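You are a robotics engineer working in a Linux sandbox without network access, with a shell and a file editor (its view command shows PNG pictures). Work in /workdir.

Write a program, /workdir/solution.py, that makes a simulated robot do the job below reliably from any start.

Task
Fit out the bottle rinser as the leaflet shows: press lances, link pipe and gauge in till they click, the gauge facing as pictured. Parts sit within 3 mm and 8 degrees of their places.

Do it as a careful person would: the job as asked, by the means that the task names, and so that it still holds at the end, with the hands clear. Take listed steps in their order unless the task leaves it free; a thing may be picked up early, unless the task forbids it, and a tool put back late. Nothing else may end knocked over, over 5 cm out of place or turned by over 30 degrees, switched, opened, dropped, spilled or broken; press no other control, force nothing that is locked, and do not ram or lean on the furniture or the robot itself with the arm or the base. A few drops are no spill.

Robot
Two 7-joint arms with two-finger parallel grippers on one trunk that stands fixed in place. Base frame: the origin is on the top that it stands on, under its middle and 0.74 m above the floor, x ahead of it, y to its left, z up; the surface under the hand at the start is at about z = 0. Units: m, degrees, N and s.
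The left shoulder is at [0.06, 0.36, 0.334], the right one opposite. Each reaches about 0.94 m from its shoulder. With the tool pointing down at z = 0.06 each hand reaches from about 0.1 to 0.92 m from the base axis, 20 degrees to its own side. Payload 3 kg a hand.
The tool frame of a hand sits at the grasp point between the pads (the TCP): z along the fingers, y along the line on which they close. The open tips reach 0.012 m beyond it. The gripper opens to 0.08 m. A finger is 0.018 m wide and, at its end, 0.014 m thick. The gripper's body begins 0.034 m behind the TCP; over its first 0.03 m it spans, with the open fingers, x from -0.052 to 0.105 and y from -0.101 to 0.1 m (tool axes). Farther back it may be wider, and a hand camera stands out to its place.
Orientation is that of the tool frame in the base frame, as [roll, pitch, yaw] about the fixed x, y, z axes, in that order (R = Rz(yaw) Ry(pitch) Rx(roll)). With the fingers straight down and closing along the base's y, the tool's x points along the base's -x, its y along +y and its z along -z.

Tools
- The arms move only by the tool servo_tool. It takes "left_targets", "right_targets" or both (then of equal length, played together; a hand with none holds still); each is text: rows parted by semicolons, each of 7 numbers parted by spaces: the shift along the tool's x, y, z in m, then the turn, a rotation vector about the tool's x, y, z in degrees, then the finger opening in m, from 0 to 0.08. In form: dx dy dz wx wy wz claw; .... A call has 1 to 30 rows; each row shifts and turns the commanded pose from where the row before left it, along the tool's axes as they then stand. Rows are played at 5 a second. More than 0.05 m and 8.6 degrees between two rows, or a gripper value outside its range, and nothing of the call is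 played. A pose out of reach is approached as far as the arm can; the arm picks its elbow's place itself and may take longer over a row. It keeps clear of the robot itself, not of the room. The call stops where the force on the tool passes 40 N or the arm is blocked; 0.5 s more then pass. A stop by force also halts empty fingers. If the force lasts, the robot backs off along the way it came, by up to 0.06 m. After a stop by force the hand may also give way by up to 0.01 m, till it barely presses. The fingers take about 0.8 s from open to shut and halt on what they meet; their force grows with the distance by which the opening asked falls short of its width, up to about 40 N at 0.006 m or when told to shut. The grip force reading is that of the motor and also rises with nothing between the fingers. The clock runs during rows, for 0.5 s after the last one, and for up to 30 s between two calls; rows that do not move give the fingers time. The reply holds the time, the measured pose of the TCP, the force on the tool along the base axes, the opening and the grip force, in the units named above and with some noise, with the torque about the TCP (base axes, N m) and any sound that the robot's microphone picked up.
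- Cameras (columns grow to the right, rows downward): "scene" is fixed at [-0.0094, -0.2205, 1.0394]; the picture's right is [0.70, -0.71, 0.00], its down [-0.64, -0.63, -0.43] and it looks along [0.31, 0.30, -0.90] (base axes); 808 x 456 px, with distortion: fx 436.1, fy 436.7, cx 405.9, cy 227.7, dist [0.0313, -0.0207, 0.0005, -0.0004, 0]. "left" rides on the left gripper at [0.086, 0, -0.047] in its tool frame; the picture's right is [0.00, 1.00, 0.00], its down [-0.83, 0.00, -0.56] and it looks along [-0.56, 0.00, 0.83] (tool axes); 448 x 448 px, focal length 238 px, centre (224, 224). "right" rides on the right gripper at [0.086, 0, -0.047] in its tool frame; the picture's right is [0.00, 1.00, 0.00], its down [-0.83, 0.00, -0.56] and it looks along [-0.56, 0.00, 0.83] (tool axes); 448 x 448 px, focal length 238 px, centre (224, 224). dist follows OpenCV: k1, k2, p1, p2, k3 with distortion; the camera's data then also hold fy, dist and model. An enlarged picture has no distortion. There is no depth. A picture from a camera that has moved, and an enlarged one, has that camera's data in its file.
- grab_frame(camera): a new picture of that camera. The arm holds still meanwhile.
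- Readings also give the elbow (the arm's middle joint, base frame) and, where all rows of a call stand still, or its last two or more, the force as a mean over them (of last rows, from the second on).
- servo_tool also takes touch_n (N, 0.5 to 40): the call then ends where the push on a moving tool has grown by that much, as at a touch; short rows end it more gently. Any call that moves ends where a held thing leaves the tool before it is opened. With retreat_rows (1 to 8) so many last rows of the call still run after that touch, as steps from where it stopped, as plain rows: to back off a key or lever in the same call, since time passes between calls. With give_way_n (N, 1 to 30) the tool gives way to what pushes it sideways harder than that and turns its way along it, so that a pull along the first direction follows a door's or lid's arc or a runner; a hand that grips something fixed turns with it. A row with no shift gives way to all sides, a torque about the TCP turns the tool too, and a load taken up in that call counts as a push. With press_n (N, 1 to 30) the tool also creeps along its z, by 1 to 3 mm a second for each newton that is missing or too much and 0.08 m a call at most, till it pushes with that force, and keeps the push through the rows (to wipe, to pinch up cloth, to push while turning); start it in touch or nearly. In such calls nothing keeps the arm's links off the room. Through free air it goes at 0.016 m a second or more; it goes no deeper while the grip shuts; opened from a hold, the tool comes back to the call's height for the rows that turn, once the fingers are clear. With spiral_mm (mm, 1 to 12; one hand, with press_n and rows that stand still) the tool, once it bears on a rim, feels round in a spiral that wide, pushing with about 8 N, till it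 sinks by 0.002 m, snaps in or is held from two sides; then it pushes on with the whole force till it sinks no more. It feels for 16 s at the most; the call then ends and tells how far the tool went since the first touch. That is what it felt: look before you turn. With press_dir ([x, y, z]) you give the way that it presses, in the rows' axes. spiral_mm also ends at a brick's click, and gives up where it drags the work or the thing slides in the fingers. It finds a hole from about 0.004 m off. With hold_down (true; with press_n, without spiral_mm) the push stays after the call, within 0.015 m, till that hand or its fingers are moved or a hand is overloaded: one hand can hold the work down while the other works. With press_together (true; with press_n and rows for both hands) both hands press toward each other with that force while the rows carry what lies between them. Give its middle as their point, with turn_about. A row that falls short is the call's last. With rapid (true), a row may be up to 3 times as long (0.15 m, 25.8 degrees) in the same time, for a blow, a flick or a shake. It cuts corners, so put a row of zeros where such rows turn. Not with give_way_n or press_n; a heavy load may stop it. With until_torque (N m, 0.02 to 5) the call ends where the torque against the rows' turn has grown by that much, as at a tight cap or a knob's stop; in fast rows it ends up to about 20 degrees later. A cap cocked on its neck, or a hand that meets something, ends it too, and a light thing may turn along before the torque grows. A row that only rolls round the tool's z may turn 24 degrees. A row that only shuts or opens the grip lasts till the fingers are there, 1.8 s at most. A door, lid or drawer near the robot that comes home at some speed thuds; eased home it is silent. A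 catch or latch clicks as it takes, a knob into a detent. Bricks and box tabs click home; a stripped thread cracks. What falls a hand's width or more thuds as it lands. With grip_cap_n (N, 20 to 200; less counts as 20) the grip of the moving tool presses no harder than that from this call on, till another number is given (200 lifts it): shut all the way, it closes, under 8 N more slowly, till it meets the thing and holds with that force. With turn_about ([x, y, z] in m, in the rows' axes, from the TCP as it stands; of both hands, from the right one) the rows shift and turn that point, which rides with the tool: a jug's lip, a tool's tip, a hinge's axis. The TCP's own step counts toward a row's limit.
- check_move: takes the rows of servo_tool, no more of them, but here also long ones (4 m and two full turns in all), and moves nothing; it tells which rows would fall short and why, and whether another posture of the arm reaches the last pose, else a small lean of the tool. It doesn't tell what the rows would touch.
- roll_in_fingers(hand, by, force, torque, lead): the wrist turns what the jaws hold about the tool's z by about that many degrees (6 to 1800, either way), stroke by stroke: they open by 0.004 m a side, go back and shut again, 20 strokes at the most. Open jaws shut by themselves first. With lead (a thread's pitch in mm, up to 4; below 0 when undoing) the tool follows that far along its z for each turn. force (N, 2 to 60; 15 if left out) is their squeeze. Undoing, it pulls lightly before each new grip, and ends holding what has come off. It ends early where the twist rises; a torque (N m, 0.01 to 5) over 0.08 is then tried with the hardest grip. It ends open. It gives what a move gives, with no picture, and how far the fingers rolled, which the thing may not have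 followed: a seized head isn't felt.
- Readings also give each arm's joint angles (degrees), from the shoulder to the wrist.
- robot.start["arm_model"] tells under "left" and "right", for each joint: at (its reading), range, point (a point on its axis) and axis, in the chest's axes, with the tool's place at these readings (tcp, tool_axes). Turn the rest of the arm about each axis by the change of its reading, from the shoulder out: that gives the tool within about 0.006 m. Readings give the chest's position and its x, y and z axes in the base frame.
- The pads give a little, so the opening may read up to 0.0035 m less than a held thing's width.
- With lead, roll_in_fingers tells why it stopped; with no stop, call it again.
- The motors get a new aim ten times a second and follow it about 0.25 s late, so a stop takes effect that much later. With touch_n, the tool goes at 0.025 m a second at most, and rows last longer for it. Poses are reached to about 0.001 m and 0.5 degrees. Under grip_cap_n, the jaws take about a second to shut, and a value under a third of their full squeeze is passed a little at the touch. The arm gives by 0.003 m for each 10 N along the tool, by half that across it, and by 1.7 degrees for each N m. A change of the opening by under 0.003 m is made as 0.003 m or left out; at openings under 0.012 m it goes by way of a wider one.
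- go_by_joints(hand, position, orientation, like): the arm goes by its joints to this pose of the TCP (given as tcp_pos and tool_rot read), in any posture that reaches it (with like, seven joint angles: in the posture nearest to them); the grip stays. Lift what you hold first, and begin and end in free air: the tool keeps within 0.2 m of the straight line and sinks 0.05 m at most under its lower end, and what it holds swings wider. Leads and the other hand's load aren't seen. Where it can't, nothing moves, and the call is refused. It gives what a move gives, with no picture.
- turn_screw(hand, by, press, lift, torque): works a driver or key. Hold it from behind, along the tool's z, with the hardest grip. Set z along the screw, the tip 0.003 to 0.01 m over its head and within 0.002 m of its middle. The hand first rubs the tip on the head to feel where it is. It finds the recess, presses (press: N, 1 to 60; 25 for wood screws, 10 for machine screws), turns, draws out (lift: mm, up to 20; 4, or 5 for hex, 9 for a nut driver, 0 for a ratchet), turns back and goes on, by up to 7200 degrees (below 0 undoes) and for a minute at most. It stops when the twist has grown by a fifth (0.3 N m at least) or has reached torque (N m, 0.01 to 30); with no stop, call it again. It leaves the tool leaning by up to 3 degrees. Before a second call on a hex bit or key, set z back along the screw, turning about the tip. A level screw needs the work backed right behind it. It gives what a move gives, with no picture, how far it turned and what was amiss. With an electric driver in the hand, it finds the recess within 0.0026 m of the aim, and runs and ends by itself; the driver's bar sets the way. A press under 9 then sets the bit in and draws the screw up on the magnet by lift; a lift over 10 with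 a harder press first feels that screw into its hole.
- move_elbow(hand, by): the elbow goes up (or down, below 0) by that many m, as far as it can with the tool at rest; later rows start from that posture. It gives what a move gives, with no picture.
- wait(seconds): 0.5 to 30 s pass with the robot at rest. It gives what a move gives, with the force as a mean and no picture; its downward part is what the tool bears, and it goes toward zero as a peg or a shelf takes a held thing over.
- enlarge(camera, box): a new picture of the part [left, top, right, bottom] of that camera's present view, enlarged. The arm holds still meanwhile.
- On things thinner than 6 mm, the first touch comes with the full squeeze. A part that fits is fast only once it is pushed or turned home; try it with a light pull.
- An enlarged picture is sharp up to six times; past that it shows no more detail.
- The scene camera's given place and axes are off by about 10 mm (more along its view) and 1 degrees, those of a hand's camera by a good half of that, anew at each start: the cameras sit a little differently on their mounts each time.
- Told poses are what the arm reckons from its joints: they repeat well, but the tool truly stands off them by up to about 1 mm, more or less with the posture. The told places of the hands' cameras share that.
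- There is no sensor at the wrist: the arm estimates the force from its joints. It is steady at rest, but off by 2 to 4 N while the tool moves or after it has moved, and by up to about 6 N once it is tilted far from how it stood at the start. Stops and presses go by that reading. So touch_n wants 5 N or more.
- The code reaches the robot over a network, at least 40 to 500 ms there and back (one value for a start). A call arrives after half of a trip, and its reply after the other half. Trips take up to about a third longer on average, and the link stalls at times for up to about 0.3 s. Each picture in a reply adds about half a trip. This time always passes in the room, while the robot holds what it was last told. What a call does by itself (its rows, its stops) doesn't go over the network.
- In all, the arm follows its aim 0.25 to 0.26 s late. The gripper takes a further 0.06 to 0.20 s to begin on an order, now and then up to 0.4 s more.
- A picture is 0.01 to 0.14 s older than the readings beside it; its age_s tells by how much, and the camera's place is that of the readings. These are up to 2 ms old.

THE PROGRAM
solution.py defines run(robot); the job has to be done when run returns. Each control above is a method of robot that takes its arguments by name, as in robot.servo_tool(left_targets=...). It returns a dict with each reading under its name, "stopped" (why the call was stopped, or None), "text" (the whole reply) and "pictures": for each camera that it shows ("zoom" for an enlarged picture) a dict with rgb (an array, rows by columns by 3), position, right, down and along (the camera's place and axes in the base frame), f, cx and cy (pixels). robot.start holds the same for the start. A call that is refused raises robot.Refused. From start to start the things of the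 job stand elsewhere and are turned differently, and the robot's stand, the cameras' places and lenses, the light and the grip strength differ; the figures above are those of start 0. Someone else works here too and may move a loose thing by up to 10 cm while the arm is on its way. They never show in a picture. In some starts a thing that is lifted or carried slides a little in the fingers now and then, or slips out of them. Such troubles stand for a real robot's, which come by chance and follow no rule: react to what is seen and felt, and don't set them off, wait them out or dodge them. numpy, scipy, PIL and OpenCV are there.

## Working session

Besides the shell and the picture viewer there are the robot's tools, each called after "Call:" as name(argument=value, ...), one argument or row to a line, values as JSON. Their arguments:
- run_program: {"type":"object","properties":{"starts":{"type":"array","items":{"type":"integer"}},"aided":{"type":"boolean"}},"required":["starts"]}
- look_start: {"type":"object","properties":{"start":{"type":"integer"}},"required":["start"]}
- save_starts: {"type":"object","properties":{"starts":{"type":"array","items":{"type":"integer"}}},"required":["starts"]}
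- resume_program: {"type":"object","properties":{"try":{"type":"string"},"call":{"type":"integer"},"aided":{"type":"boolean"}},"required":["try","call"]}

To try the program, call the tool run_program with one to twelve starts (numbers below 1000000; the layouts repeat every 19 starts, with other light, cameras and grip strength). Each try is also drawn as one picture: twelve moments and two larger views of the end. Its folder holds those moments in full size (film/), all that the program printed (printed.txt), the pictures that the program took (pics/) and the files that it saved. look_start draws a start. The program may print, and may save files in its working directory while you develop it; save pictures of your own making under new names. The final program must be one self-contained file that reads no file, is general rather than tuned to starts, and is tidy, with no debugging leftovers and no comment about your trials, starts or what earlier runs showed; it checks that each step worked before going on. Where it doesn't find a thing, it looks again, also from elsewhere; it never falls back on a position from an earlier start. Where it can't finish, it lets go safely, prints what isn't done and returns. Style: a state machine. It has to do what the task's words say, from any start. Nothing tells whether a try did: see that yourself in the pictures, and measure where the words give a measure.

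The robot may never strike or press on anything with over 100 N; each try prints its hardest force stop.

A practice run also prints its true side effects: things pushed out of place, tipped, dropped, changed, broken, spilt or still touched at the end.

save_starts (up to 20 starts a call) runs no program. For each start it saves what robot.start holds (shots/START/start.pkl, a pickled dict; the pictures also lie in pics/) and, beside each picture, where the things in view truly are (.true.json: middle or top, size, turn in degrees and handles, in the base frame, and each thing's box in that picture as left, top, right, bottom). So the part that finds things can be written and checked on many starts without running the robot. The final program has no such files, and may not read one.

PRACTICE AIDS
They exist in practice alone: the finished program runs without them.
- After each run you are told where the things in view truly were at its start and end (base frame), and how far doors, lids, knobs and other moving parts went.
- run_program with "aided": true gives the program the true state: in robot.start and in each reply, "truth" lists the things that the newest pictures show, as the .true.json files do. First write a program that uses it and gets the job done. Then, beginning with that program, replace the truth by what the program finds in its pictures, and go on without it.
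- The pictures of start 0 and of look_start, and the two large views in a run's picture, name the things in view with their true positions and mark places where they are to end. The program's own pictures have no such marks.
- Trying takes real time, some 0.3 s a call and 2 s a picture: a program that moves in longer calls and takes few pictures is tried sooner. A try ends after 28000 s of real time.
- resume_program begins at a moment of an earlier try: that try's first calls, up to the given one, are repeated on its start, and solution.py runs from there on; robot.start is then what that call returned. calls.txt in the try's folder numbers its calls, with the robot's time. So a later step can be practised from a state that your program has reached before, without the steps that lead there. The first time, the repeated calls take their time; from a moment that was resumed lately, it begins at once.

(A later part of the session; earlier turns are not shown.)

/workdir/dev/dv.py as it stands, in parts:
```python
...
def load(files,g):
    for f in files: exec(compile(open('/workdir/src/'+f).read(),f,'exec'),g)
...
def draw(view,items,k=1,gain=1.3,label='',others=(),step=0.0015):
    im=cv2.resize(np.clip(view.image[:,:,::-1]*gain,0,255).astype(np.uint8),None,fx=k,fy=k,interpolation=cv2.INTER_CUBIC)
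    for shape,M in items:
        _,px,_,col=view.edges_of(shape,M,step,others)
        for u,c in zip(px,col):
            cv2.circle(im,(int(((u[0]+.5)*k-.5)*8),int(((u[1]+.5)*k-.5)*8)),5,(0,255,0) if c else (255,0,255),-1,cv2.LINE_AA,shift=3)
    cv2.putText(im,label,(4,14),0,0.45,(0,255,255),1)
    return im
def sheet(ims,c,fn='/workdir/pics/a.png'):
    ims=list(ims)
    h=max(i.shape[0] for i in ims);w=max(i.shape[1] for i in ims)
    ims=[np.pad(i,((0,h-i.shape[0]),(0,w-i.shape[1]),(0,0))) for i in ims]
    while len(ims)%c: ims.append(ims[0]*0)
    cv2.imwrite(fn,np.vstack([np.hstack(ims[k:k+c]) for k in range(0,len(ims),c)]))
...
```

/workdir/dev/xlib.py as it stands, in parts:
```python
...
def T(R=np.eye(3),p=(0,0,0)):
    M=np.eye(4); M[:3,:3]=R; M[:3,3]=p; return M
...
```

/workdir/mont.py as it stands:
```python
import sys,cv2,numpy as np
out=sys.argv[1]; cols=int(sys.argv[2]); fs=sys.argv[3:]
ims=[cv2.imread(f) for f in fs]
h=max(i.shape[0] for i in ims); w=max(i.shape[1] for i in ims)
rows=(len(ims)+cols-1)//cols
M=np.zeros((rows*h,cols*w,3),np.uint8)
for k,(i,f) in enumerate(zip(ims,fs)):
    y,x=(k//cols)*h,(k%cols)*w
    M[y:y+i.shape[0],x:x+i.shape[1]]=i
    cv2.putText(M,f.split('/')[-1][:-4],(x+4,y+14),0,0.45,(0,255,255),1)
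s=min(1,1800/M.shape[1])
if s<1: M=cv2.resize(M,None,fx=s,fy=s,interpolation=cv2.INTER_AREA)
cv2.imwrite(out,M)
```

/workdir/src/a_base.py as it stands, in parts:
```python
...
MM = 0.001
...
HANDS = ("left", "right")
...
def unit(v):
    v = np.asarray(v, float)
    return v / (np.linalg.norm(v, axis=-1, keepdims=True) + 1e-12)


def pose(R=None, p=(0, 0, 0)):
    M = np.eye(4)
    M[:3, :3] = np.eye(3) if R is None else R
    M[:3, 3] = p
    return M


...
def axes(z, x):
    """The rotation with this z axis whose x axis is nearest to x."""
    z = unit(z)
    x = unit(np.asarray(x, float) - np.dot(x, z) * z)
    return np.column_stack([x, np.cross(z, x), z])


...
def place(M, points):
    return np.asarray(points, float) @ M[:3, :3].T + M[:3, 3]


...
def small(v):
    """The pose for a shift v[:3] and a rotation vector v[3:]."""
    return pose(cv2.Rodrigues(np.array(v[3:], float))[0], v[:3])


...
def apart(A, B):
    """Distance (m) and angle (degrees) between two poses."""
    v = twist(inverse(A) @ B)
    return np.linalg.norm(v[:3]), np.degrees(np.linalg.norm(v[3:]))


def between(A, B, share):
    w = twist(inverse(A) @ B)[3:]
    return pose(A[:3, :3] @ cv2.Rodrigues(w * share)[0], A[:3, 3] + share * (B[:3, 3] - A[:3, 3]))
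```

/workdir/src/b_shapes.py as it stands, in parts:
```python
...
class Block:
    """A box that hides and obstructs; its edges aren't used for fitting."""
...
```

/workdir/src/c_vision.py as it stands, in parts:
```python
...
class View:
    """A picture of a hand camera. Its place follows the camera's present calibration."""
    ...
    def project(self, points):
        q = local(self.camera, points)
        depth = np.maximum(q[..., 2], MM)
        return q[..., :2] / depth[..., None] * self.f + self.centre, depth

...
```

```bash
cd /workdir; grep -v '^go \|^left_\|^right_\|^chest' runs/006_start6/printed.txt | sed -E 's/"(left|right) joints allow a turn about the tool.s z of[^"]*",? ?//g; s/.(left|right)_mean force.,? ?//g' | cut -c1-420; python3 mont.py pics/a.png 5 runs/006_start6/pics/*zoom.png
```

```text
>> at t 8.1 [0.4264, 0.1745, 0.0798] [-180.0, -0.1, -179.9] F [0.4, -2.6, -0.7] M [0.31, 0.03, 0.02] w 0.0302 g 0.0 [] [] None
>> grip t 10.1 [0.4256, 0.1748, 0.0808] [-180.0, -0.1, 179.8] F [-0.4, -1.4, -0.7] M [0.24, 0.0, -0.07] w 0.0079 g 43.6 [] [] None
>> grip2 t 11.6 [0.4256, 0.1748, 0.0808] [-180.0, -0.1, 179.8] F [-0.2, -1.4, -0.7] M [0.24, 0.01, -0.07] w 0.0079 g 44.3 [] [] None
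>> lift t 12.8 [0.4258, 0.1753, 0.1492] [-180.0, -0.1, 179.8] F [2.2, -1.4, -1.1] M [0.14, 0.3, -0.04] w 0.0079 g 44.0 [] [] None
>> over t 17.8 [0.4071, 0.0784, 0.1301] [-179.6, 0.0, 179.9] F [2.3, -0.7, -0.3] M [0.18, 0.29, -0.09] w 0.0079 g 44.7 [] [] None
>> down0 t 19.5 [0.4072, 0.0783, 0.1279] [-179.6, 0.0, 179.9] F [3.0, -0.9, 0.1] M [0.16, 0.36, 0.01] w 0.0079 g 44.0 [] [] None
>> down1 t 20.9 [0.4071, 0.0785, 0.1258] [-179.6, 0.0, 179.9] F [2.6, -0.9, 0.8] M [0.12, 0.25, 0.1] w 0.0079 g 43.7 [] [] None
>> down2 t 22.2 [0.4072, 0.0786, 0.1237] [-179.6, 0.0, 179.9] F [1.0, -0.3, 0.3] M [-0.02, 0.06, 0.08] w 0.0079 g 43.7 [] [] None
>> down3 t 23.6 [0.4074, 0.0785, 0.1217] [-179.6, 0.0, 179.9] F [0.3, -0.5, -0.1] M [0.2, 0.06, 0.06] w 0.0079 g 43.8 [] [] None
>> down4 t 24.9 [0.4073, 0.0784, 0.1203] [-179.6, 0.0, 179.9] F [1.3, -0.8, -0.5] M [0.14, 0.17, 0.13] w 0.0079 g 44.2 [] [] None
>> down5 t 26.4 [0.4072, 0.0784, 0.118] [-179.6, 0.0, 179.9] F [1.0, -2.1, 0.4] M [0.22, 0.11, 0.08] w 0.0079 g 44.1 [] [] None
>> down6 t 27.7 [0.4073, 0.0784, 0.1159] [-179.6, 0.0, 179.9] F [0.8, -1.3, -0.3] M [0.18, 0.17, 0.07] w 0.0079 g 43.3 [] [] None
>> down7 t 29.1 [0.4072, 0.0786, 0.1135] [-179.6, 0.0, 179.9] F [1.1, -2.0, -0.9] M [0.18, 0.21, 0.1] w 0.0079 g 43.6 [] [] None
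>> down8 t 30.4 [0.4072, 0.0785, 0.1117] [-179.6, 0.0, 179.9] F [-0.2, -2.3, -0.5] M [0.21, -0.06, 0.07] w 0.0079 g 44.1 [] [] None
>> down9 t 31.7 [0.4072, 0.0782, 0.1098] [-179.6, 0.0, 179.9] F [-0.3, -2.3, -0.1] M [0.2, -0.16, 0.07] w 0.0079 g 44.2 [] [] None
>> down10 t 33.0 [0.4072, 0.0785, 0.1079] [-179.6, 0.0, 179.9] F [-0.7, -2.5, -0.4] M [0.31, -0.1, 0.04] w 0.0079 g 43.9 [] [] None
>> down11 t 34.5 [0.4073, 0.0784, 0.1078] [-179.7, 0.0, 179.9] F [-1.7, -1.8, 4.3] M [0.35, -0.06, 0.05] w 0.0079 g 43.7 [] [] None
>> down12 t 35.8 [0.4075, 0.0781, 0.1077] [-179.7, -0.1, 179.9] F [-3.1, -1.0, 9.6] M [0.38, 0.01, 0.05] w 0.0079 g 44.3 [] [] None
>> down13 t 37.1 [0.4073, 0.0777, 0.1077] [-179.7, 0.1, 179.9] F [-3.0, -0.8, 14.2] M [0.4, -0.02, 0.05] w 0.0079 g 44.2 [] [] None
>> open t 39.5 [0.4073, 0.0777, 0.1076] [-179.7, -0.1, 179.9] F [0.3, -3.3, 0.3] M [0.43, 0.05, -0.03] w 0.03 g 0.0 [] [] None
>> over t 57.9 [0.41, -0.0006, 0.1281] [-179.8, 0.1, 135.1] F [0.2, -1.4, 1.7] M [0.13, 0.1, -0.03] w 0.0079 g 44.2 [] [] None
STOP stopped in row 6 (left hand): the force on the tool changed by as much as was asked; the commanded pose now lies on the row's line, as far along as the tool got
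>> touch t 59.8 [0.4095, -0.0002, 0.1214] [-179.8, 0.1, 135.1] F [0.4, -3.2, -0.6] M [0.39, 0.11, -0.11] w 0.0079 g 43.5 ["stopped in row 6 (left hand): the force on the tool changed by as much as was asked; the commanded pose now lies on the row's line, as far along as the tool got"] ['stopped in row 6 (left hand)'] stopped in row 6 (left hand): the force on the tool changed by as much as was asked; the commanded po
STOP stopped in row 5 (left hand): it sank and bears again, or is held from two sides; the commanded pose is now the measured one
>> spiral t 76.0 [0.4064, 0.0005, 0.1048] [179.9, -0.9, 135.1] F [-0.6, -0.5, -0.2] M [0.04, 0.11, -0.08] w 0.0079 g 43.8 ['the left tool went since the first touch: [-0.0032, 0.0009, -0.0016]', 'heard: snap', 'stopped in row 5 (left hand): it sank and bears again, or is held from two sides; the commanded pose is now the measured one'] ['the left tool went since the first touch', 'heard', 'stopped in row 5 (left hand
>> press t 78.8 [0.4068, 0.0001, 0.1047] [179.8, -0.7, 135.1] F [-8.8, 8.5, 29.4] M [0.06, 0.16, -0.09] w 0.0079 g 44.3 [] [] None
>> open t 81.3 [0.4066, 0.0002, 0.1047] [179.8, -0.5, 135.1] F [0.5, -1.1, -0.2] M [0.11, 0.09, -0.12] w 0.03 g 0.1 [] [] None
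{'stopped': None, 'text': "left hand would fall short: row 3 (row 3: the arm would meet the robot's body; short by 0.49 m and 0.0 degrees; another posture of the arm reaches the last pose)", 'left hand would fall short': "row 3 (row 3: the arm would meet the robot's body; short by 0.49 m and 0.0 degrees; another posture of the arm reaches the last pose)", 'truth': [{'name': 'neck cup', 'centre': [0.486, -0.16, 0.03],
>> cup t 96.8 [0.3451, -0.2772, 0.0473] [-180.0, 0.0, 180.0] F [1.8, -0.4, 0.5] M [0.06, 0.11, 0.17] w 0.0485 g 16.9 [] [] None
STOP stopped in row 16 (right hand): the force on the tool changed by as much as was asked; the commanded pose now lies on the row's line, as far along as the tool got
>> cup touch t 110.5 [0.4065, 0.0008, 0.1069] [180.0, 0.1, -179.8] F [2.6, -0.6, -0.5] M [0.06, 0.28, 0.16] w 0.0482 g 21.2 ["stopped in row 16 (right hand): the force on the tool changed by as much as was asked; the commanded pose now lies on the row's line, as far along as the tool got"] ['stopped in row 16 (right hand)'] stopped in row 16 (right hand): the force on the tool changed by as much as was asked; the com
>> open t 112.3 [0.4065, 0.0008, 0.107] [180.0, 0.1, -179.8] F [2.6, -0.6, -0.5] M [0.07, 0.29, 0.17] w 0.0653 g 0.1 [] [] None
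clock: 116.2
```

View /workdir/pics/a.png

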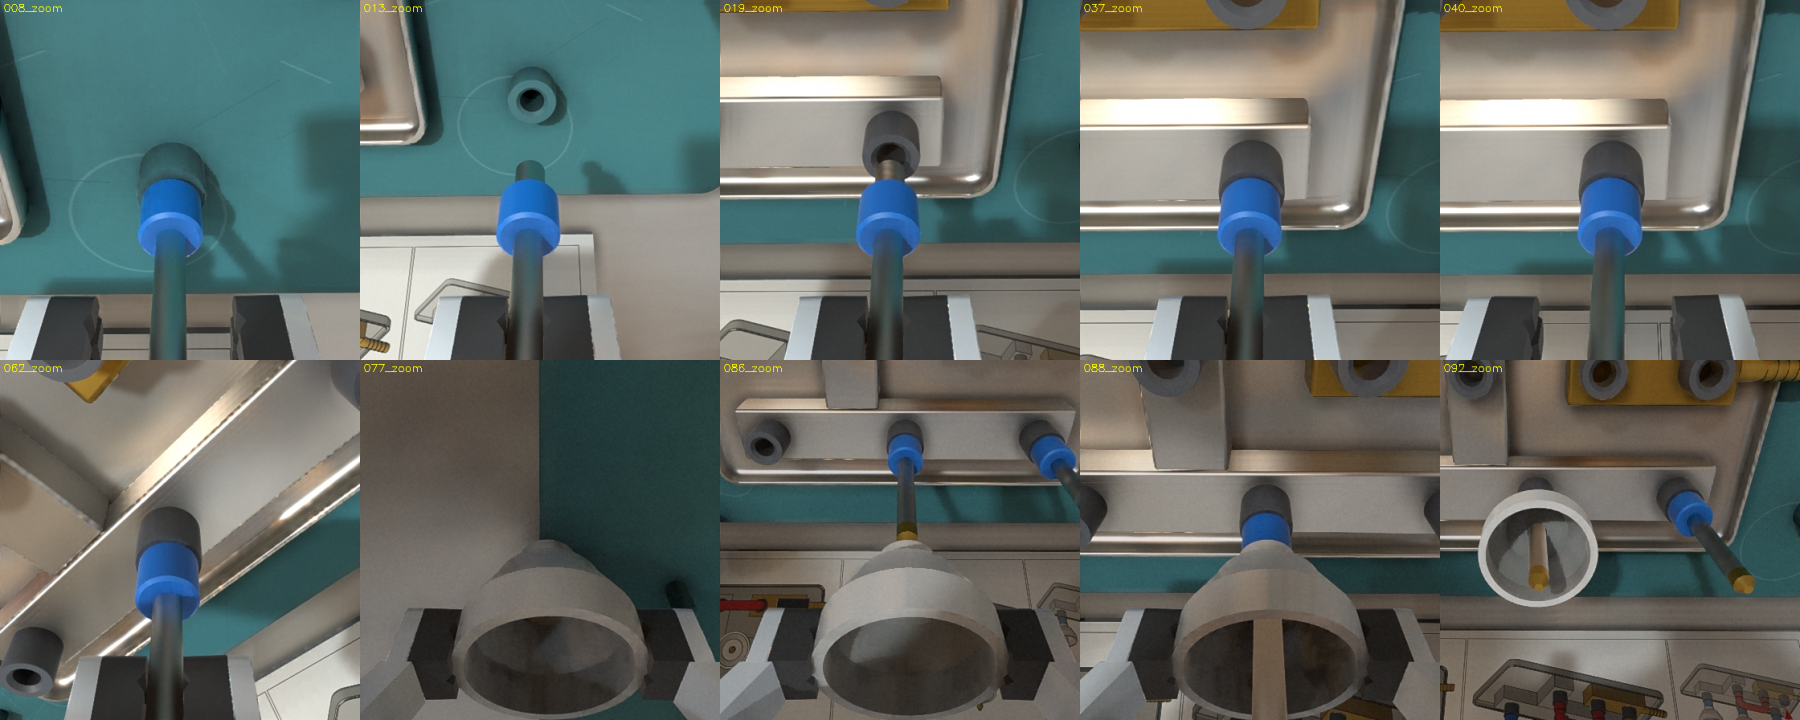

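```bash
cd /workdir; cat > dev/room.py <<'E'
from dv import *
def ray(s,u):
    p=pickle.load(open(f'shots/{s}/start.pkl','rb'))['pictures']['scene']
    K=np.array([[p['f'],0,p['cx']],[0,p['fy'],p['cy']],[0,0,1]]); n=cv2.undistortPoints(np.array([[u]],float),K,p['dist'])[0,0]
    return p['position'],n[0]*p['right']+n[1]*p['down']+p['along']
def pan(s): return np.array([t for t in json.load(open(f'shots/{s}/pics/000_scene.true.json'))['things'] if t['name']=='spray lance'][0]['centre'])-[0.045,0.175,0.059]
def at(s,u,ax,val): o,d=ray(s,u); return o+d*(val-o[ax])/d[ax]
for s,u in{0:(372,62),6:(352,114),10:(385,77),14:(410,109),15:(432,71),2:(410,117),7:(152,51),12:(140,35)}.items(): print(s,'corner',at(s,u,2,0),at(s,u,2,0)-pan(s))
# shelf on the back wall
for s,u in{6:(703,42),14:(737,62),15:(760,68),10:(765,48)}.items():
    print(s,'shelf',[at(s,u,0,pan(s)[0]+dx)-pan(s) for dx in(0.25,0.3,0.35)])
def tri(obs):
    A=np.zeros((3,3));b=np.zeros(3)
    for s,u in obs:
        o,d=ray(s,u);d/=np.linalg.norm(d);P=np.eye(3)-np.outer(d,d);A+=P;b+=P@o
    return np.linalg.solve(A,b)
print('bracket',tri([(0,(358,331)),(3,(417,344)),(5,(397,313)),(7,(448,377)),(8,(625,262)),(9,(198,293)),(12,(370,379))]))
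E
python3 dev/room.py
cat > dev/handm.py <<'E'
from dv import *
load(['a_base.py','b_shapes.py','c_vision.py'],globals())
L=pickle.load(open('runs/005_start6/log2.pkl','rb'));L4=pickle.load(open('runs/004_start6/log2.pkl','rb'))
NOM=pose(np.c_[[0,1,0],unit([-0.827,0,-0.5622]),unit([-0.5622,0,0.827])],[0.086,0,-0.047])
MT={'right':NOM@small(np.r_[-2.7e-3,3.2e-3,-5.6e-3,np.radians([.21,-.02,-.23])]),'left':NOM@small(np.r_[3.4e-3,4.6e-3,-1.3e-3,np.radians([-.11,-.04,.29])])}
def hand(w):
    h=w*500
    B=[Block((-20,20),(-102,102),(-115,-36)),Block((-53,-20),(-19,19),(-82,-44)),Block((68,110),(-16,16),(-72,-30)),Block((20,75),(-8,8),(-95,-58)),Block((-45,45),(-45,45),(-200,-100))]
    for s in(-1,1):
        B+=[Block((-9,9),sorted((s*h,s*(h+15))),(-9,9)),Block((-11,11),sorted((s*(h+7),s*(h+27))),(-37,-9))]
    return B
ims=[]
for p in [L4[-7],L4[-5],L[23],L[26],L[22],L4[-4]]:
    v=View(p,p['Tleft'],MT['left']); im=draw(v,[],1,1.0)
    im=cv2.resize(im,None,fx=1.33,fy=1.33)
    for b in hand(p['right_w']):
        C=np.array(list(itertools.product((-1,1),repeat=3))); px=v.project(place(p['Tright'],b.middle+C*b.half))[0]*1.33
        for i in range(8):
            for j in range(i):
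                if np.abs(C[i]-C[j]).sum()==2: cv2.line(im,tuple(px[i].astype(int)),tuple(px[j].astype(int)),(0,200,0),1)
    ims.append(im)
sheet(ims,3)
E
python3 dev/handm.py
```

```text
0 corner [0.6939 0.6221 0.    ] [0.3629 0.6221 0.    ]
6 corner [0.7352 0.6444 0.    ] [0.3542 0.6444 0.    ]
10 corner [0.7532 0.688  0.    ] [0.3722 0.688  0.    ]
14 corner [0.7431 0.616  0.    ] [0.3621 0.616  0.    ]
15 corner [0.7665 0.7434 0.    ] [0.3855 0.7434 0.    ]
2 corner [0.7885 0.5656 0.    ] [0.4075 0.6656 0.    ]
7 corner [0.7051 0.7128 0.    ] [0.3741 0.6128 0.    ]
12 corner [0.5822 0.6499 0.    ] [0.2012 0.6499 0.    ]
6 shelf [array([ 0.25  , -0.3465,  0.4442]), array([ 0.3   , -0.3161,  0.429 ]), array([ 0.35  , -0.2857,  0.4139])]
14 shelf [array([ 0.25  , -0.3603,  0.4473]), array([ 0.3   , -0.3259,  0.4295]), array([ 0.35  , -0.2916,  0.4116])]
15 shelf [array([ 0.25  , -0.3256,  0.4749]), array([ 0.3   , -0.2938,  0.4531]), array([ 0.35  , -0.2619,  0.4313])]
10 shelf [array([ 0.25  , -0.3306,  0.4603]), array([ 0.3   , -0.308 ,  0.4413]), array([ 0.35  , -0.2854,  0.4224])]
bracket [ 0.0757 -0.0015  0.1015]
```

View /workdir/pics/a.png

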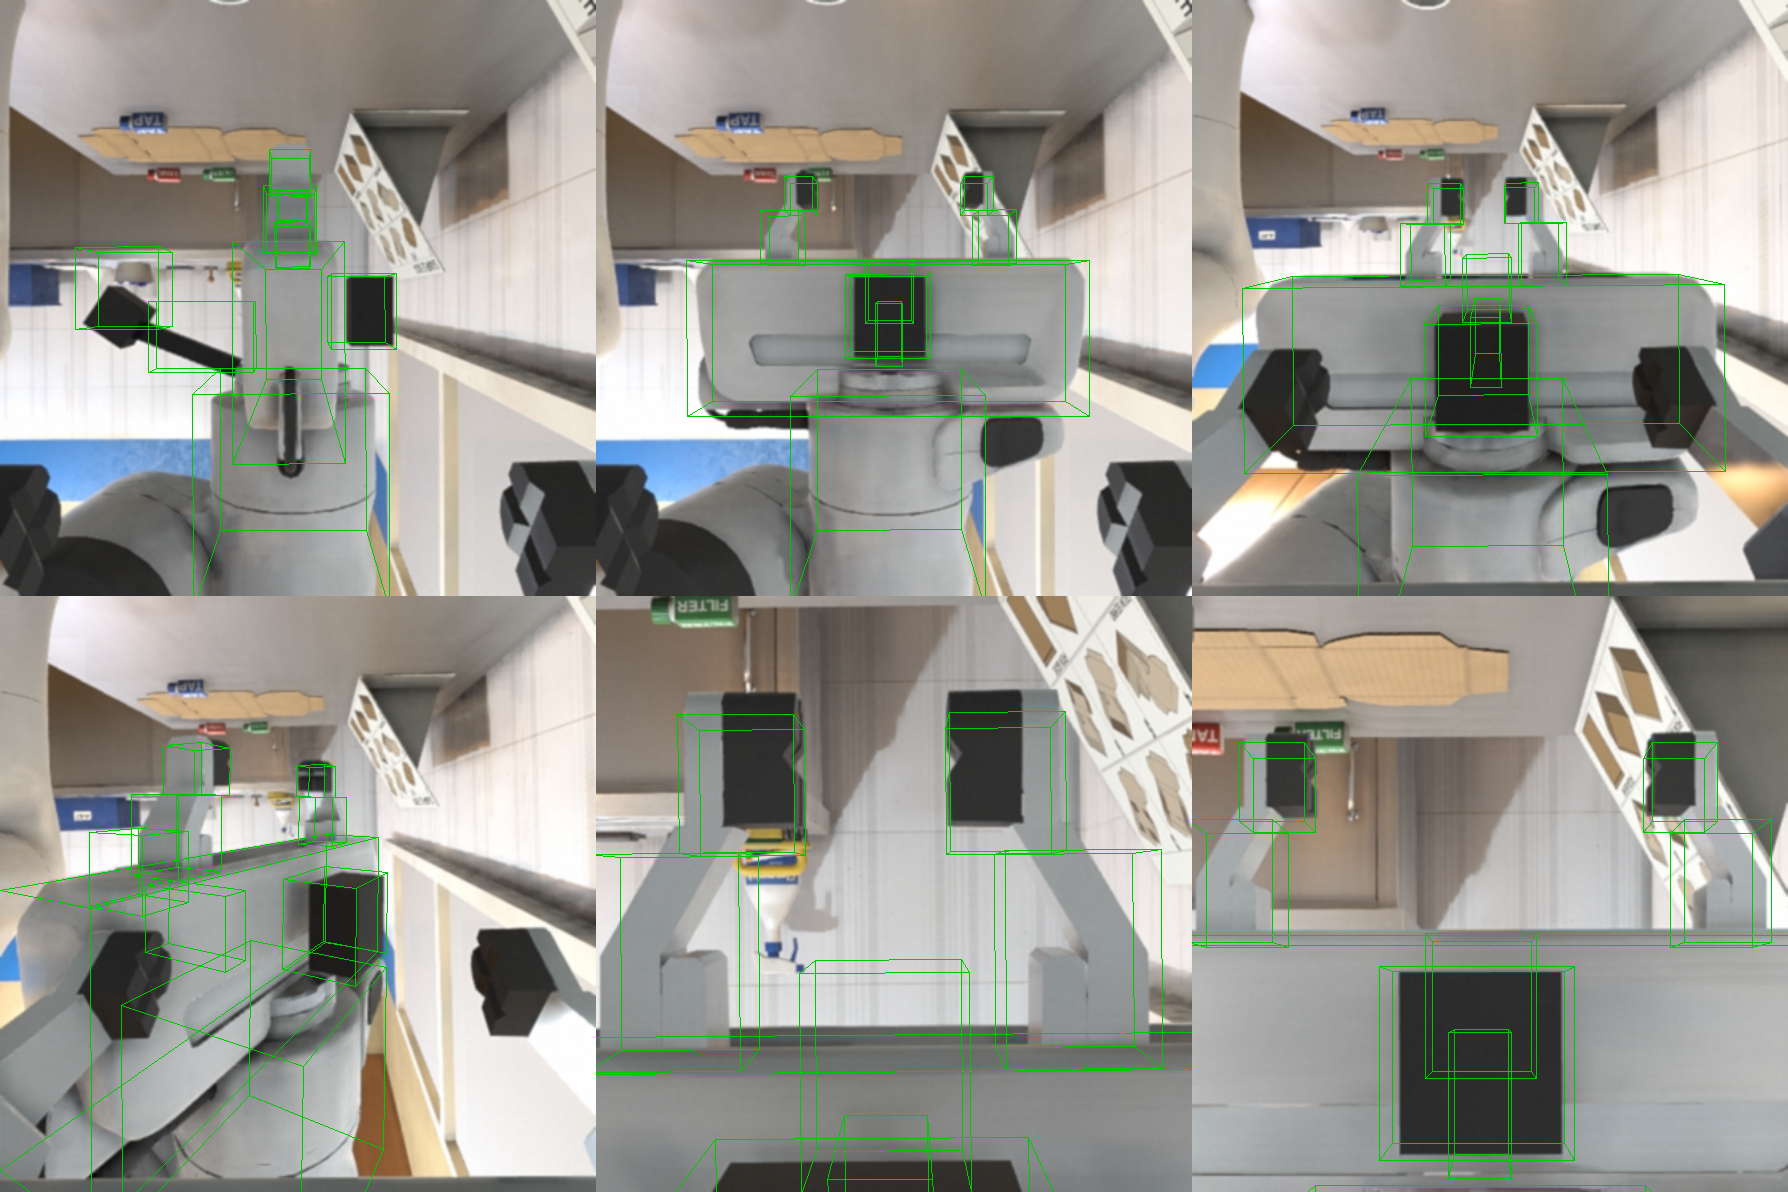

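```bash
cd /workdir; cat > src/e_kin.py <<'E'

# ---------------------------------------------------------------- arm kinematics

class Chain:
    """Kinematics of one arm, for many postures at once. Joint angles are in degrees."""

    def __init__(self, model, chest):
        self.zero = np.array(model["at"], float)
        self.low, self.high = np.array(model["range"], float).T
        self.points = place(chest, model["point"])
        self.axes = unit(np.array(model["axis"]) @ chest[:3, :3].T)
        tool = np.array(model["tool_axes"], float)
        self.tool = chest @ pose(axes(tool[2], tool[0]), model["tcp"])

    def forward(self, q):
        """Tool rotations and places, and the joints' points and axes."""
        R, p = np.tile(np.eye(3), (len(q), 1, 1)), np.zeros((len(q), 3))
        points, ways = [], []
        for point, axis, a in zip(self.points, self.axes, np.radians(q - self.zero).T[..., None, None]):
            points.append(R @ point + p)
            ways.append(R @ axis)
            K = np.cross(np.eye(3), axis)
            R = R @ (np.eye(3) + np.sin(a) * K + (1 - np.cos(a)) * K @ K)
            p = points[-1] - R @ point
        return R @ self.tool[:3, :3], R @ self.tool[:3, 3] + p, np.stack(points, 1), np.stack(ways, 1)

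    def margin(self, q):
        return np.minimum(q - self.low, self.high - q).min(-1)

    def step(self, q, goals, wish=None):
        """One least-squares step toward the goals; wish is followed as far as the tool stays put."""
        R, p, points, ways = self.forward(q)
        miss = np.hstack([goals[:, :3, 3] - p,
                          0.2 * Rotation.from_matrix(goals[:, :3, :3] @ R.transpose(0, 2, 1)).as_rotvec()])
        J = np.concatenate([np.cross(ways, p[:, None] - points), 0.2 * ways], 2)
        Jt, size = J.transpose(0, 2, 1), np.linalg.norm(miss, axis=1)
        wish = np.zeros_like(q) if wish is None else np.radians(wish)
        damping = (1e-5 + 0.05 * size ** 2)[:, None, None] * np.eye(6)
        move = wish + (J @ np.linalg.solve(Jt @ J + damping, miss[..., None] - Jt @ wish[..., None]))[..., 0]
        move *= np.minimum(1, 0.4 / (np.abs(move).max(1, keepdims=True) + 1e-9))
        return np.clip(q + np.degrees(move), self.low, self.high), size

    def follow(self, q, path):
        """The postures along a path of near poses with the least joint motion, or None if out of reach."""
        q, postures = np.array([q], float), []
        for goal in path:
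            for _ in range(4):
                q, miss = self.step(q, goal[None])
            if miss[0] > 2 * MM:
                return None
            postures.append(q[0])
        return np.array(postures)
E
cat > dev/k1.py <<'E'
from dv import *
load(['a_base.py','e_kin.py'],globals())
import re
d=pickle.load(open('shots/6/start.pkl','rb')); chest=pose(p=d['chest position'])
ch={h:Chain(d['arm_model'][h],chest) for h in HANDS}
for run in('005','006'):
  q={h:np.array(d[h+'_joint angles']) for h in HANDS}
  for l in open(f'runs/{run}_start6/printed.txt'):
    if not l.startswith('go '): continue
    h=l.split()[1]; q1=np.array(eval(re.search(r'q (\[.*?\])',l).group(1))); c=ch[h]
    R,p,pts,_=c.forward(np.array([q[h],q1])); A,B=pose(R[0],p[0]),pose(R[1],p[1])
    tgt=np.array(re.search(r'\[(.*?)\]',l).group(1).split(),float)
    if apart(A,B)[0]>0.01 or apart(A,B)[1]>5:
        P=c.follow(q[h],[between(A,B,s) for s in np.linspace(0,1,25)])
        e=None if P is None else c.forward(P[-1:])[2][0,3]-pts[1,3]
        print(h[0],'fk err',np.round((p[1]-tgt)*1000),q1,'diff',None if P is None else np.round(P[-1]-q1),'elbow',pts[1,3].round(2),None if e is None else e.round(2))
    q[h]=q1
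E
python3 dev/k1.py | cut -c1-200
```

```text
l fk err [-1.  0. -0.] [  0.4 -28.6  -5.8 144.5  -2.9  63.9  -3.4] diff [ 0. -0. -0. -0. -0.  0.  0.] elbow [-0.02  0.37  0.65] [-0.  0. -0.]
r fk err [-0.  0. -0.] [ 18.5 -22.7  17.5 138.6   7.3  63.3  31.4] diff [ 0.  0. -0.  0. -0. -0.  0.] elbow [ 0.01 -0.35  0.66] [ 0. -0.  0.]
r fk err [0. 1. 0.] [ 21.7  12.4  22.2 127.1  10.4  55.8  37.1] diff [ 0. -0. -0. -0.  0.  0. -0.] elbow [ 0.18 -0.28  0.63] [-0.  0.  0.]
r fk err [0. 1. 1.] [ 22.9   3.4  25.8 140.1  -2.   40.8   5. ] diff [-0.  0.  0. -0. -0.  0.  0.] elbow [ 0.13 -0.29  0.64] [ 0. -0. -0.]
r fk err [-0.  0.  1.] [ 21.    3.8  26.7 139.8  -6.7  40.3 -37.1] diff [-0.  0.  0. -0. -0.  0.  0.] elbow [ 0.13 -0.29  0.64] [ 0. -0. -0.]
r fk err [-0.  0.  1.] [ 24.3  23.8  19.8 103.4   5.5  85.4  22.6] diff [-0.  0.  0.  0. -0. -0.  0.] elbow [ 0.23 -0.25  0.59] [ 0. -0. -0.]
r fk err [ 1.  0. -1.] [ 32.8   4.7  17.  139.7   5.2  35.4  90.6] diff [ 0. -0. -0. -0.  0.  0. -0.] elbow [ 0.13 -0.28  0.64] [-0.  0.  0.]
r fk err [-0.  0. -1.] [119.6  15.5 -68.6 138.1  29.5  36.5 118.4] diff None elbow [ 0.07 -0.22  0.63] None
r fk err [-0.  0.  0.] [ 99.   13.  -49.6 137.8  21.5  38.4  32.2] diff [ 1.  0. -1. -0.  0.  0. -0.] elbow [ 0.1  -0.23  0.63] [-0.  0. -0.]
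r fk err [0. 0. 0.] [ 89.4 -28.6 -49.4 142.5 -25.   59.3  56.9] diff [-2.  1.  2.  0.  1. -0. -1.] elbow [ 0.12 -0.46  0.64] [-0.  0.  0.]
r fk err [-1. -1. -0.] [-17.6 -42.8  88.7 159.8  40.4  54.9 119. ] diff None elbow [-0.12 -0.22  0.57] None
r fk err [ 0. 40. -2.] [ -9.6 -65.8  84.7 173.8  82.7  66.5  86.7] diff None elbow [-0.21 -0.23  0.47] None
r fk err [0. 1. 0.] [-27.5 -51.9  67.1 149.4  51.4  68.3   3. ] diff [ 0.  0. -0.  0. -0. -0.  0.] elbow [-0.11 -0.19  0.55] [ 0. -0.  0.]
r fk err [-0. -0. -0.] [-71.6 -41.9 114.9 124.4  58.2  83.1   6.9] diff [ 0. -0. -0. -0.  0.  0. -0.] elbow [ 0.06 -0.11  0.55] [-0.  0. -0.]
r fk err [0. 1. 0.] [-34.7 -14.1 100.5 155.7  58.1  21.3 -77.2] diff [-0.  0.  0.  0. -0. -0.  0.] elbow [ 0.03 -0.24  0.64] [ 0. -0.  0.]
r fk err [  6. -33.  -8.] [-88.8 -24.5 162.2 110.6  -4.1  65.1 -12.9] diff [ 42. -24. -49.  -2.  36.   7. -25.] elbow [ 0.08 -0.16  0.59] [-0.14  0.04 -0.07]
r fk err [ 0. -1. -0.] [-89.2 -12.6 157.2 138.4  43.2  16.8 -60.8] diff None elbow [ 0.09 -0.22  0.63] None
r fk err [0. 1. 1.] [-88.8 -29.1 140.7 121.4  74.5  32.4 -95.5] diff [-20.   5.  21.   1. -11.  -8.   5.] elbow [ 0.11 -0.15  0.58] [ 0.04 -0.03  0.01]
r fk err [ 0. -0. -0.] [-26.7 -36.9  59.3 141.3  35.   64.5   9.9] diff [ 1.  1. -0.  0. -1. -0.  0.] elbow [-0.05 -0.23  0.61] [ 0. -0.  0.]
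r fk err [ 0. -0. -1.] [-41.  -33.2  31.3 143.7  18.3  66.7 -21.4] diff [ 0.  0. -0.  0. -0. -0.  0.] elbow [ 0.   -0.25  0.64] [-0. -0.  0.]
l fk err [-1. -0.  0.] [ 15.  -23.3  20.7 138.6   8.9  63.6  30.2] diff [ 0.  0. -0.  0. -0. -0.  0.] elbow [0.   0.35 0.65] [0. 0. 0.]
l fk err [ 1. -1.  1.] [ 17.6  11.8  25.4 128.2   9.8  55.9  36.5] diff [ 0. -0. -0. -0.  0.  0. -0.] elbow [0.18 0.28 0.63] [-0. -0.  0.]
l fk err [ 1. -1.  0.] [ 24.8   3.6  24.3 141.2   4.5  35.   90.6] diff [-0.  0.  0.  0. -0. -0.  0.] elbow [0.13 0.29 0.64] [ 0.  0. -0.]
l fk err [ 0.  0. -0.] [132.1  36.7 -83.  136.6  55.4  50.  100.5] diff None elbow [-0.01  0.16  0.58] None
l fk err [-0.  1. -0.] [ 92.6  24.  -63.6 119.6  45.7  82.3  26.4] diff [-0. -0.  0.  0. -0. -0.  0.] elbow [0.13 0.19 0.61] [0. 0. 0.]
l fk err [-0. -1.  0.] [119.    6.3 -70.4 141.3   9.4  41.2  -4.2] diff [ 1.  0. -1. -0.  0.  0. -0.] elbow [0.1  0.27 0.64] [-0. -0. -0.]
l fk err [ 0.  0. -0.] [113.9   6.1 -66.3 141.4   4.3  39.3 -46. ] diff [-1. -0.  1.  0. -0. -0.  0.] elbow [0.1  0.27 0.64] [0. 0. 0.]
l fk err [-0.  1. -0.] [117.4  21.2 -68.2 138.   34.9  42.5  22.3] diff [ 0.  0. -0. -0.  0.  0. -0.] elbow [0.06 0.2  0.62] [-0. -0. -0.]
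l fk err [-0.  0. -0.] [ 150.2   40.7 -118.6  141.2   39.1   66.6    6.9] diff [ 9. -8. -7.  1. -9. -5.  7.] elbow [-0.06  0.21  0.6 ] [0.02 0.04 0.03]
l fk err [-1. -1.  2.] [ 128.1   38.3 -139.5  143.    25.1   69.9  -27.2] diff [ 7. -3. -6.  0. -5. -2.  4.] elbow [0.01 0.21 0.62] [-0.01  0.03  0.01]
r fk err [ 0.  0. -0.] [-27.5 -32.9  62.3 147.1  35.7  55.5   8.4] diff [ 0.  0. -0.  0. -0. -0.  0.] elbow [-0.03 -0.23  0.62] [ 0. -0.  0.]
r fk err [ 0. -0.  0.] [-10.8 -22.9  46.4 148.7  21.8  49.4 -71.7] diff [-0. -0.  0. -0.  0.  0. -0.] elbow [ 0.   -0.29  0.65] [-0.  0. -0.]
l fk err [ 0.  0. -1.] [ 145.    37.1 -111.1  145.3  103.3   69.7 -116. ] diff None elbow [-0.03  0.2   0.6 ] None
r fk err [0. 0. 0.] [-18.8 -26.8  54.3 148.2  27.9  51.4 -30.7] diff [-0. -0.  0. -0.  0.  0. -0.] elbow [-0.01 -0.26  0.64] [-0.  0. -0.]
r fk err [-9. -1. -1.] [-18.2 -31.4  55.2 151.2  34.2  49.7 -17.7] diff [-0. -0.  0. -0.  0.  0. -0.] elbow [-0.04 -0.26  0.63] [-0.  0. -0.]
r fk err [-1.  1. -1.] [ -1.8 -38.2  -7.3 151.4  -4.7  66.5  -5.8] diff [ 0. -0. -0. -0. -0.  0.  0.] elbow [-0.07 -0.37  0.63] [-0. -0. -0.]
l fk err [0. 1. 1.] [ 15.1 -11.3  12.1 153.2   3.7  37.7  24.2] diff [ 0.  0. -0.  0. -0. -0.  0.] elbow [0.07 0.34 0.66] [0. 0. 0.]
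l fk err [ 1. -1.  0.] [ 14.6   9.9  10.9 153.6  -6.4  16.9  31.5] diff [ 0. -0. -0.  0.  0. -0. -0.] elbow [0.19 0.31 0.63] [-0. -0.  0.]
l fk err [-0. -0. -1.] [ 13.5  -3.1  13.6 154.4   1.6  28.7  25.4] diff [ 0.  0. -0.  0. -0. -0.  0.] elbow [0.12 0.33 0.65] [0. 0. 0.]
l fk err [ 1. -1. -0.] [ 19.6   5.6  18.9 147.6  -4.4  27.   42.7] diff [ 0. -0. -0.  0.  0. -0. -0.] elbow [0.15 0.3  0.64] [-0. -0.  0.]
l fk err [-1. -0. -6.] [ 19.3  -4.4  20.1 146.5   2.2  37.8  37.4] diff [ 0.  0. -0.  0. -0. -0.  0.] elbow [0.1  0.32 0.65] [0. 0. 0.]
l fk err [ 0. -1. -0.] [ 15.9 -27.4   9.4 168.    6.9  39.2  18.9] diff [ 0.  0. -0.  0. -0. -0.  0.] elbow [-0.01  0.37  0.65] [0. 0. 0.]
l fk err [ 1. -0.  0.] [ 12.    0.3  11.6 169.1  -0.3  10.6  23.9] diff [ 0. -0. -0. -0.  0.  0. -0.] elbow [0.14 0.33 0.65] [-0. -0. -0.]
l fk err [-1. -0.  1.] [ 14.9 -27.7  10.6 167.9   7.7  39.8  18.2] diff [ 1.  0. -1.  0. -1. -0.  0.] elbow [-0.02  0.36  0.65] [0. 0. 0.]
l fk err [ 0.  0. -2.] [ 25.6   3.9  20.1 135.9  -1.8  40.5   2. ] diff [ 0. -0. -0.  0.  0. -0. -0.] elbow [0.14 0.29 0.64] [-0. -0.  0.]
l fk err [0. 1. 1.] [ 26.4  13.   18.5 137.3  -7.8  30.4   6.3] diff [ 0. -0. -0.  0.  0. -0. -0.] elbow [0.18 0.27 0.62] [-0. -0.  0.]
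l fk err [  1.  -0. -12.] [ 25.2   2.7  20.8 135.5  -1.4  42.5   2.2] diff [ 0. -0. -0.  0.  0. -0. -0.] elbow [0.13 0.29 0.65] [-0. -0.  0.]
l fk err [-1. -1. -2.] [ -2.7 -38.2  -6.6 151.6  -4.2  66.3  -6.3] diff [ 0. -0. -0. -0. -0.  0.  0.] elbow [-0.07  0.36  0.63] [-0.  0. -0.]
r fk err [ 0. -0. -0.] [ -6.  -24.4  29.4 173.7  23.9  30.    0.2] diff None elbow [-0.   -0.31  0.65] None
r fk err [0. 1. 1.] [-16.6   8.7  19.7 168.9 -47.    4.1  49.7] diff [ 8. -1. -6.  1.  7. -1. -5.] elbow [ 0.19 -0.37  0.63] [-0.    0.01  0.  ]
r fk err [-0.  0.  1.] [ -7.2 -37.   29.4 171.6  25.   44.4  -1.4] diff [-9. -4. 11. -1. 10.  3. -7.] elbow [-0.07 -0.3   0.63] [-0.01  0.04 -0.01]
r fk err [ 2. -1. -1.] [-14.6   6.8  60.3 136.1  -9.1  40.9  52.4] diff [-0.  0.  0. -0. -0.  0.  0.] elbow [ 0.15 -0.31  0.64] [ 0. -0. -0.]
r fk err [ 0. -0.  1.] [-12.1  10.7  57.5 136.6 -14.7  38.5  56.9] diff [-0.  0.  0. -0. -0.  0.  0.] elbow [ 0.17 -0.31  0.64] [ 0. -0. -0.]
r fk err [ 0. -1.  0.] [-14.2   1.6  60.2 135.7  -2.   43.4  47.3] diff [-2.  0.  2. -0. -0.  0.  0.] elbow [ 0.13 -0.3   0.65] [ 0. -0. -0.]
```

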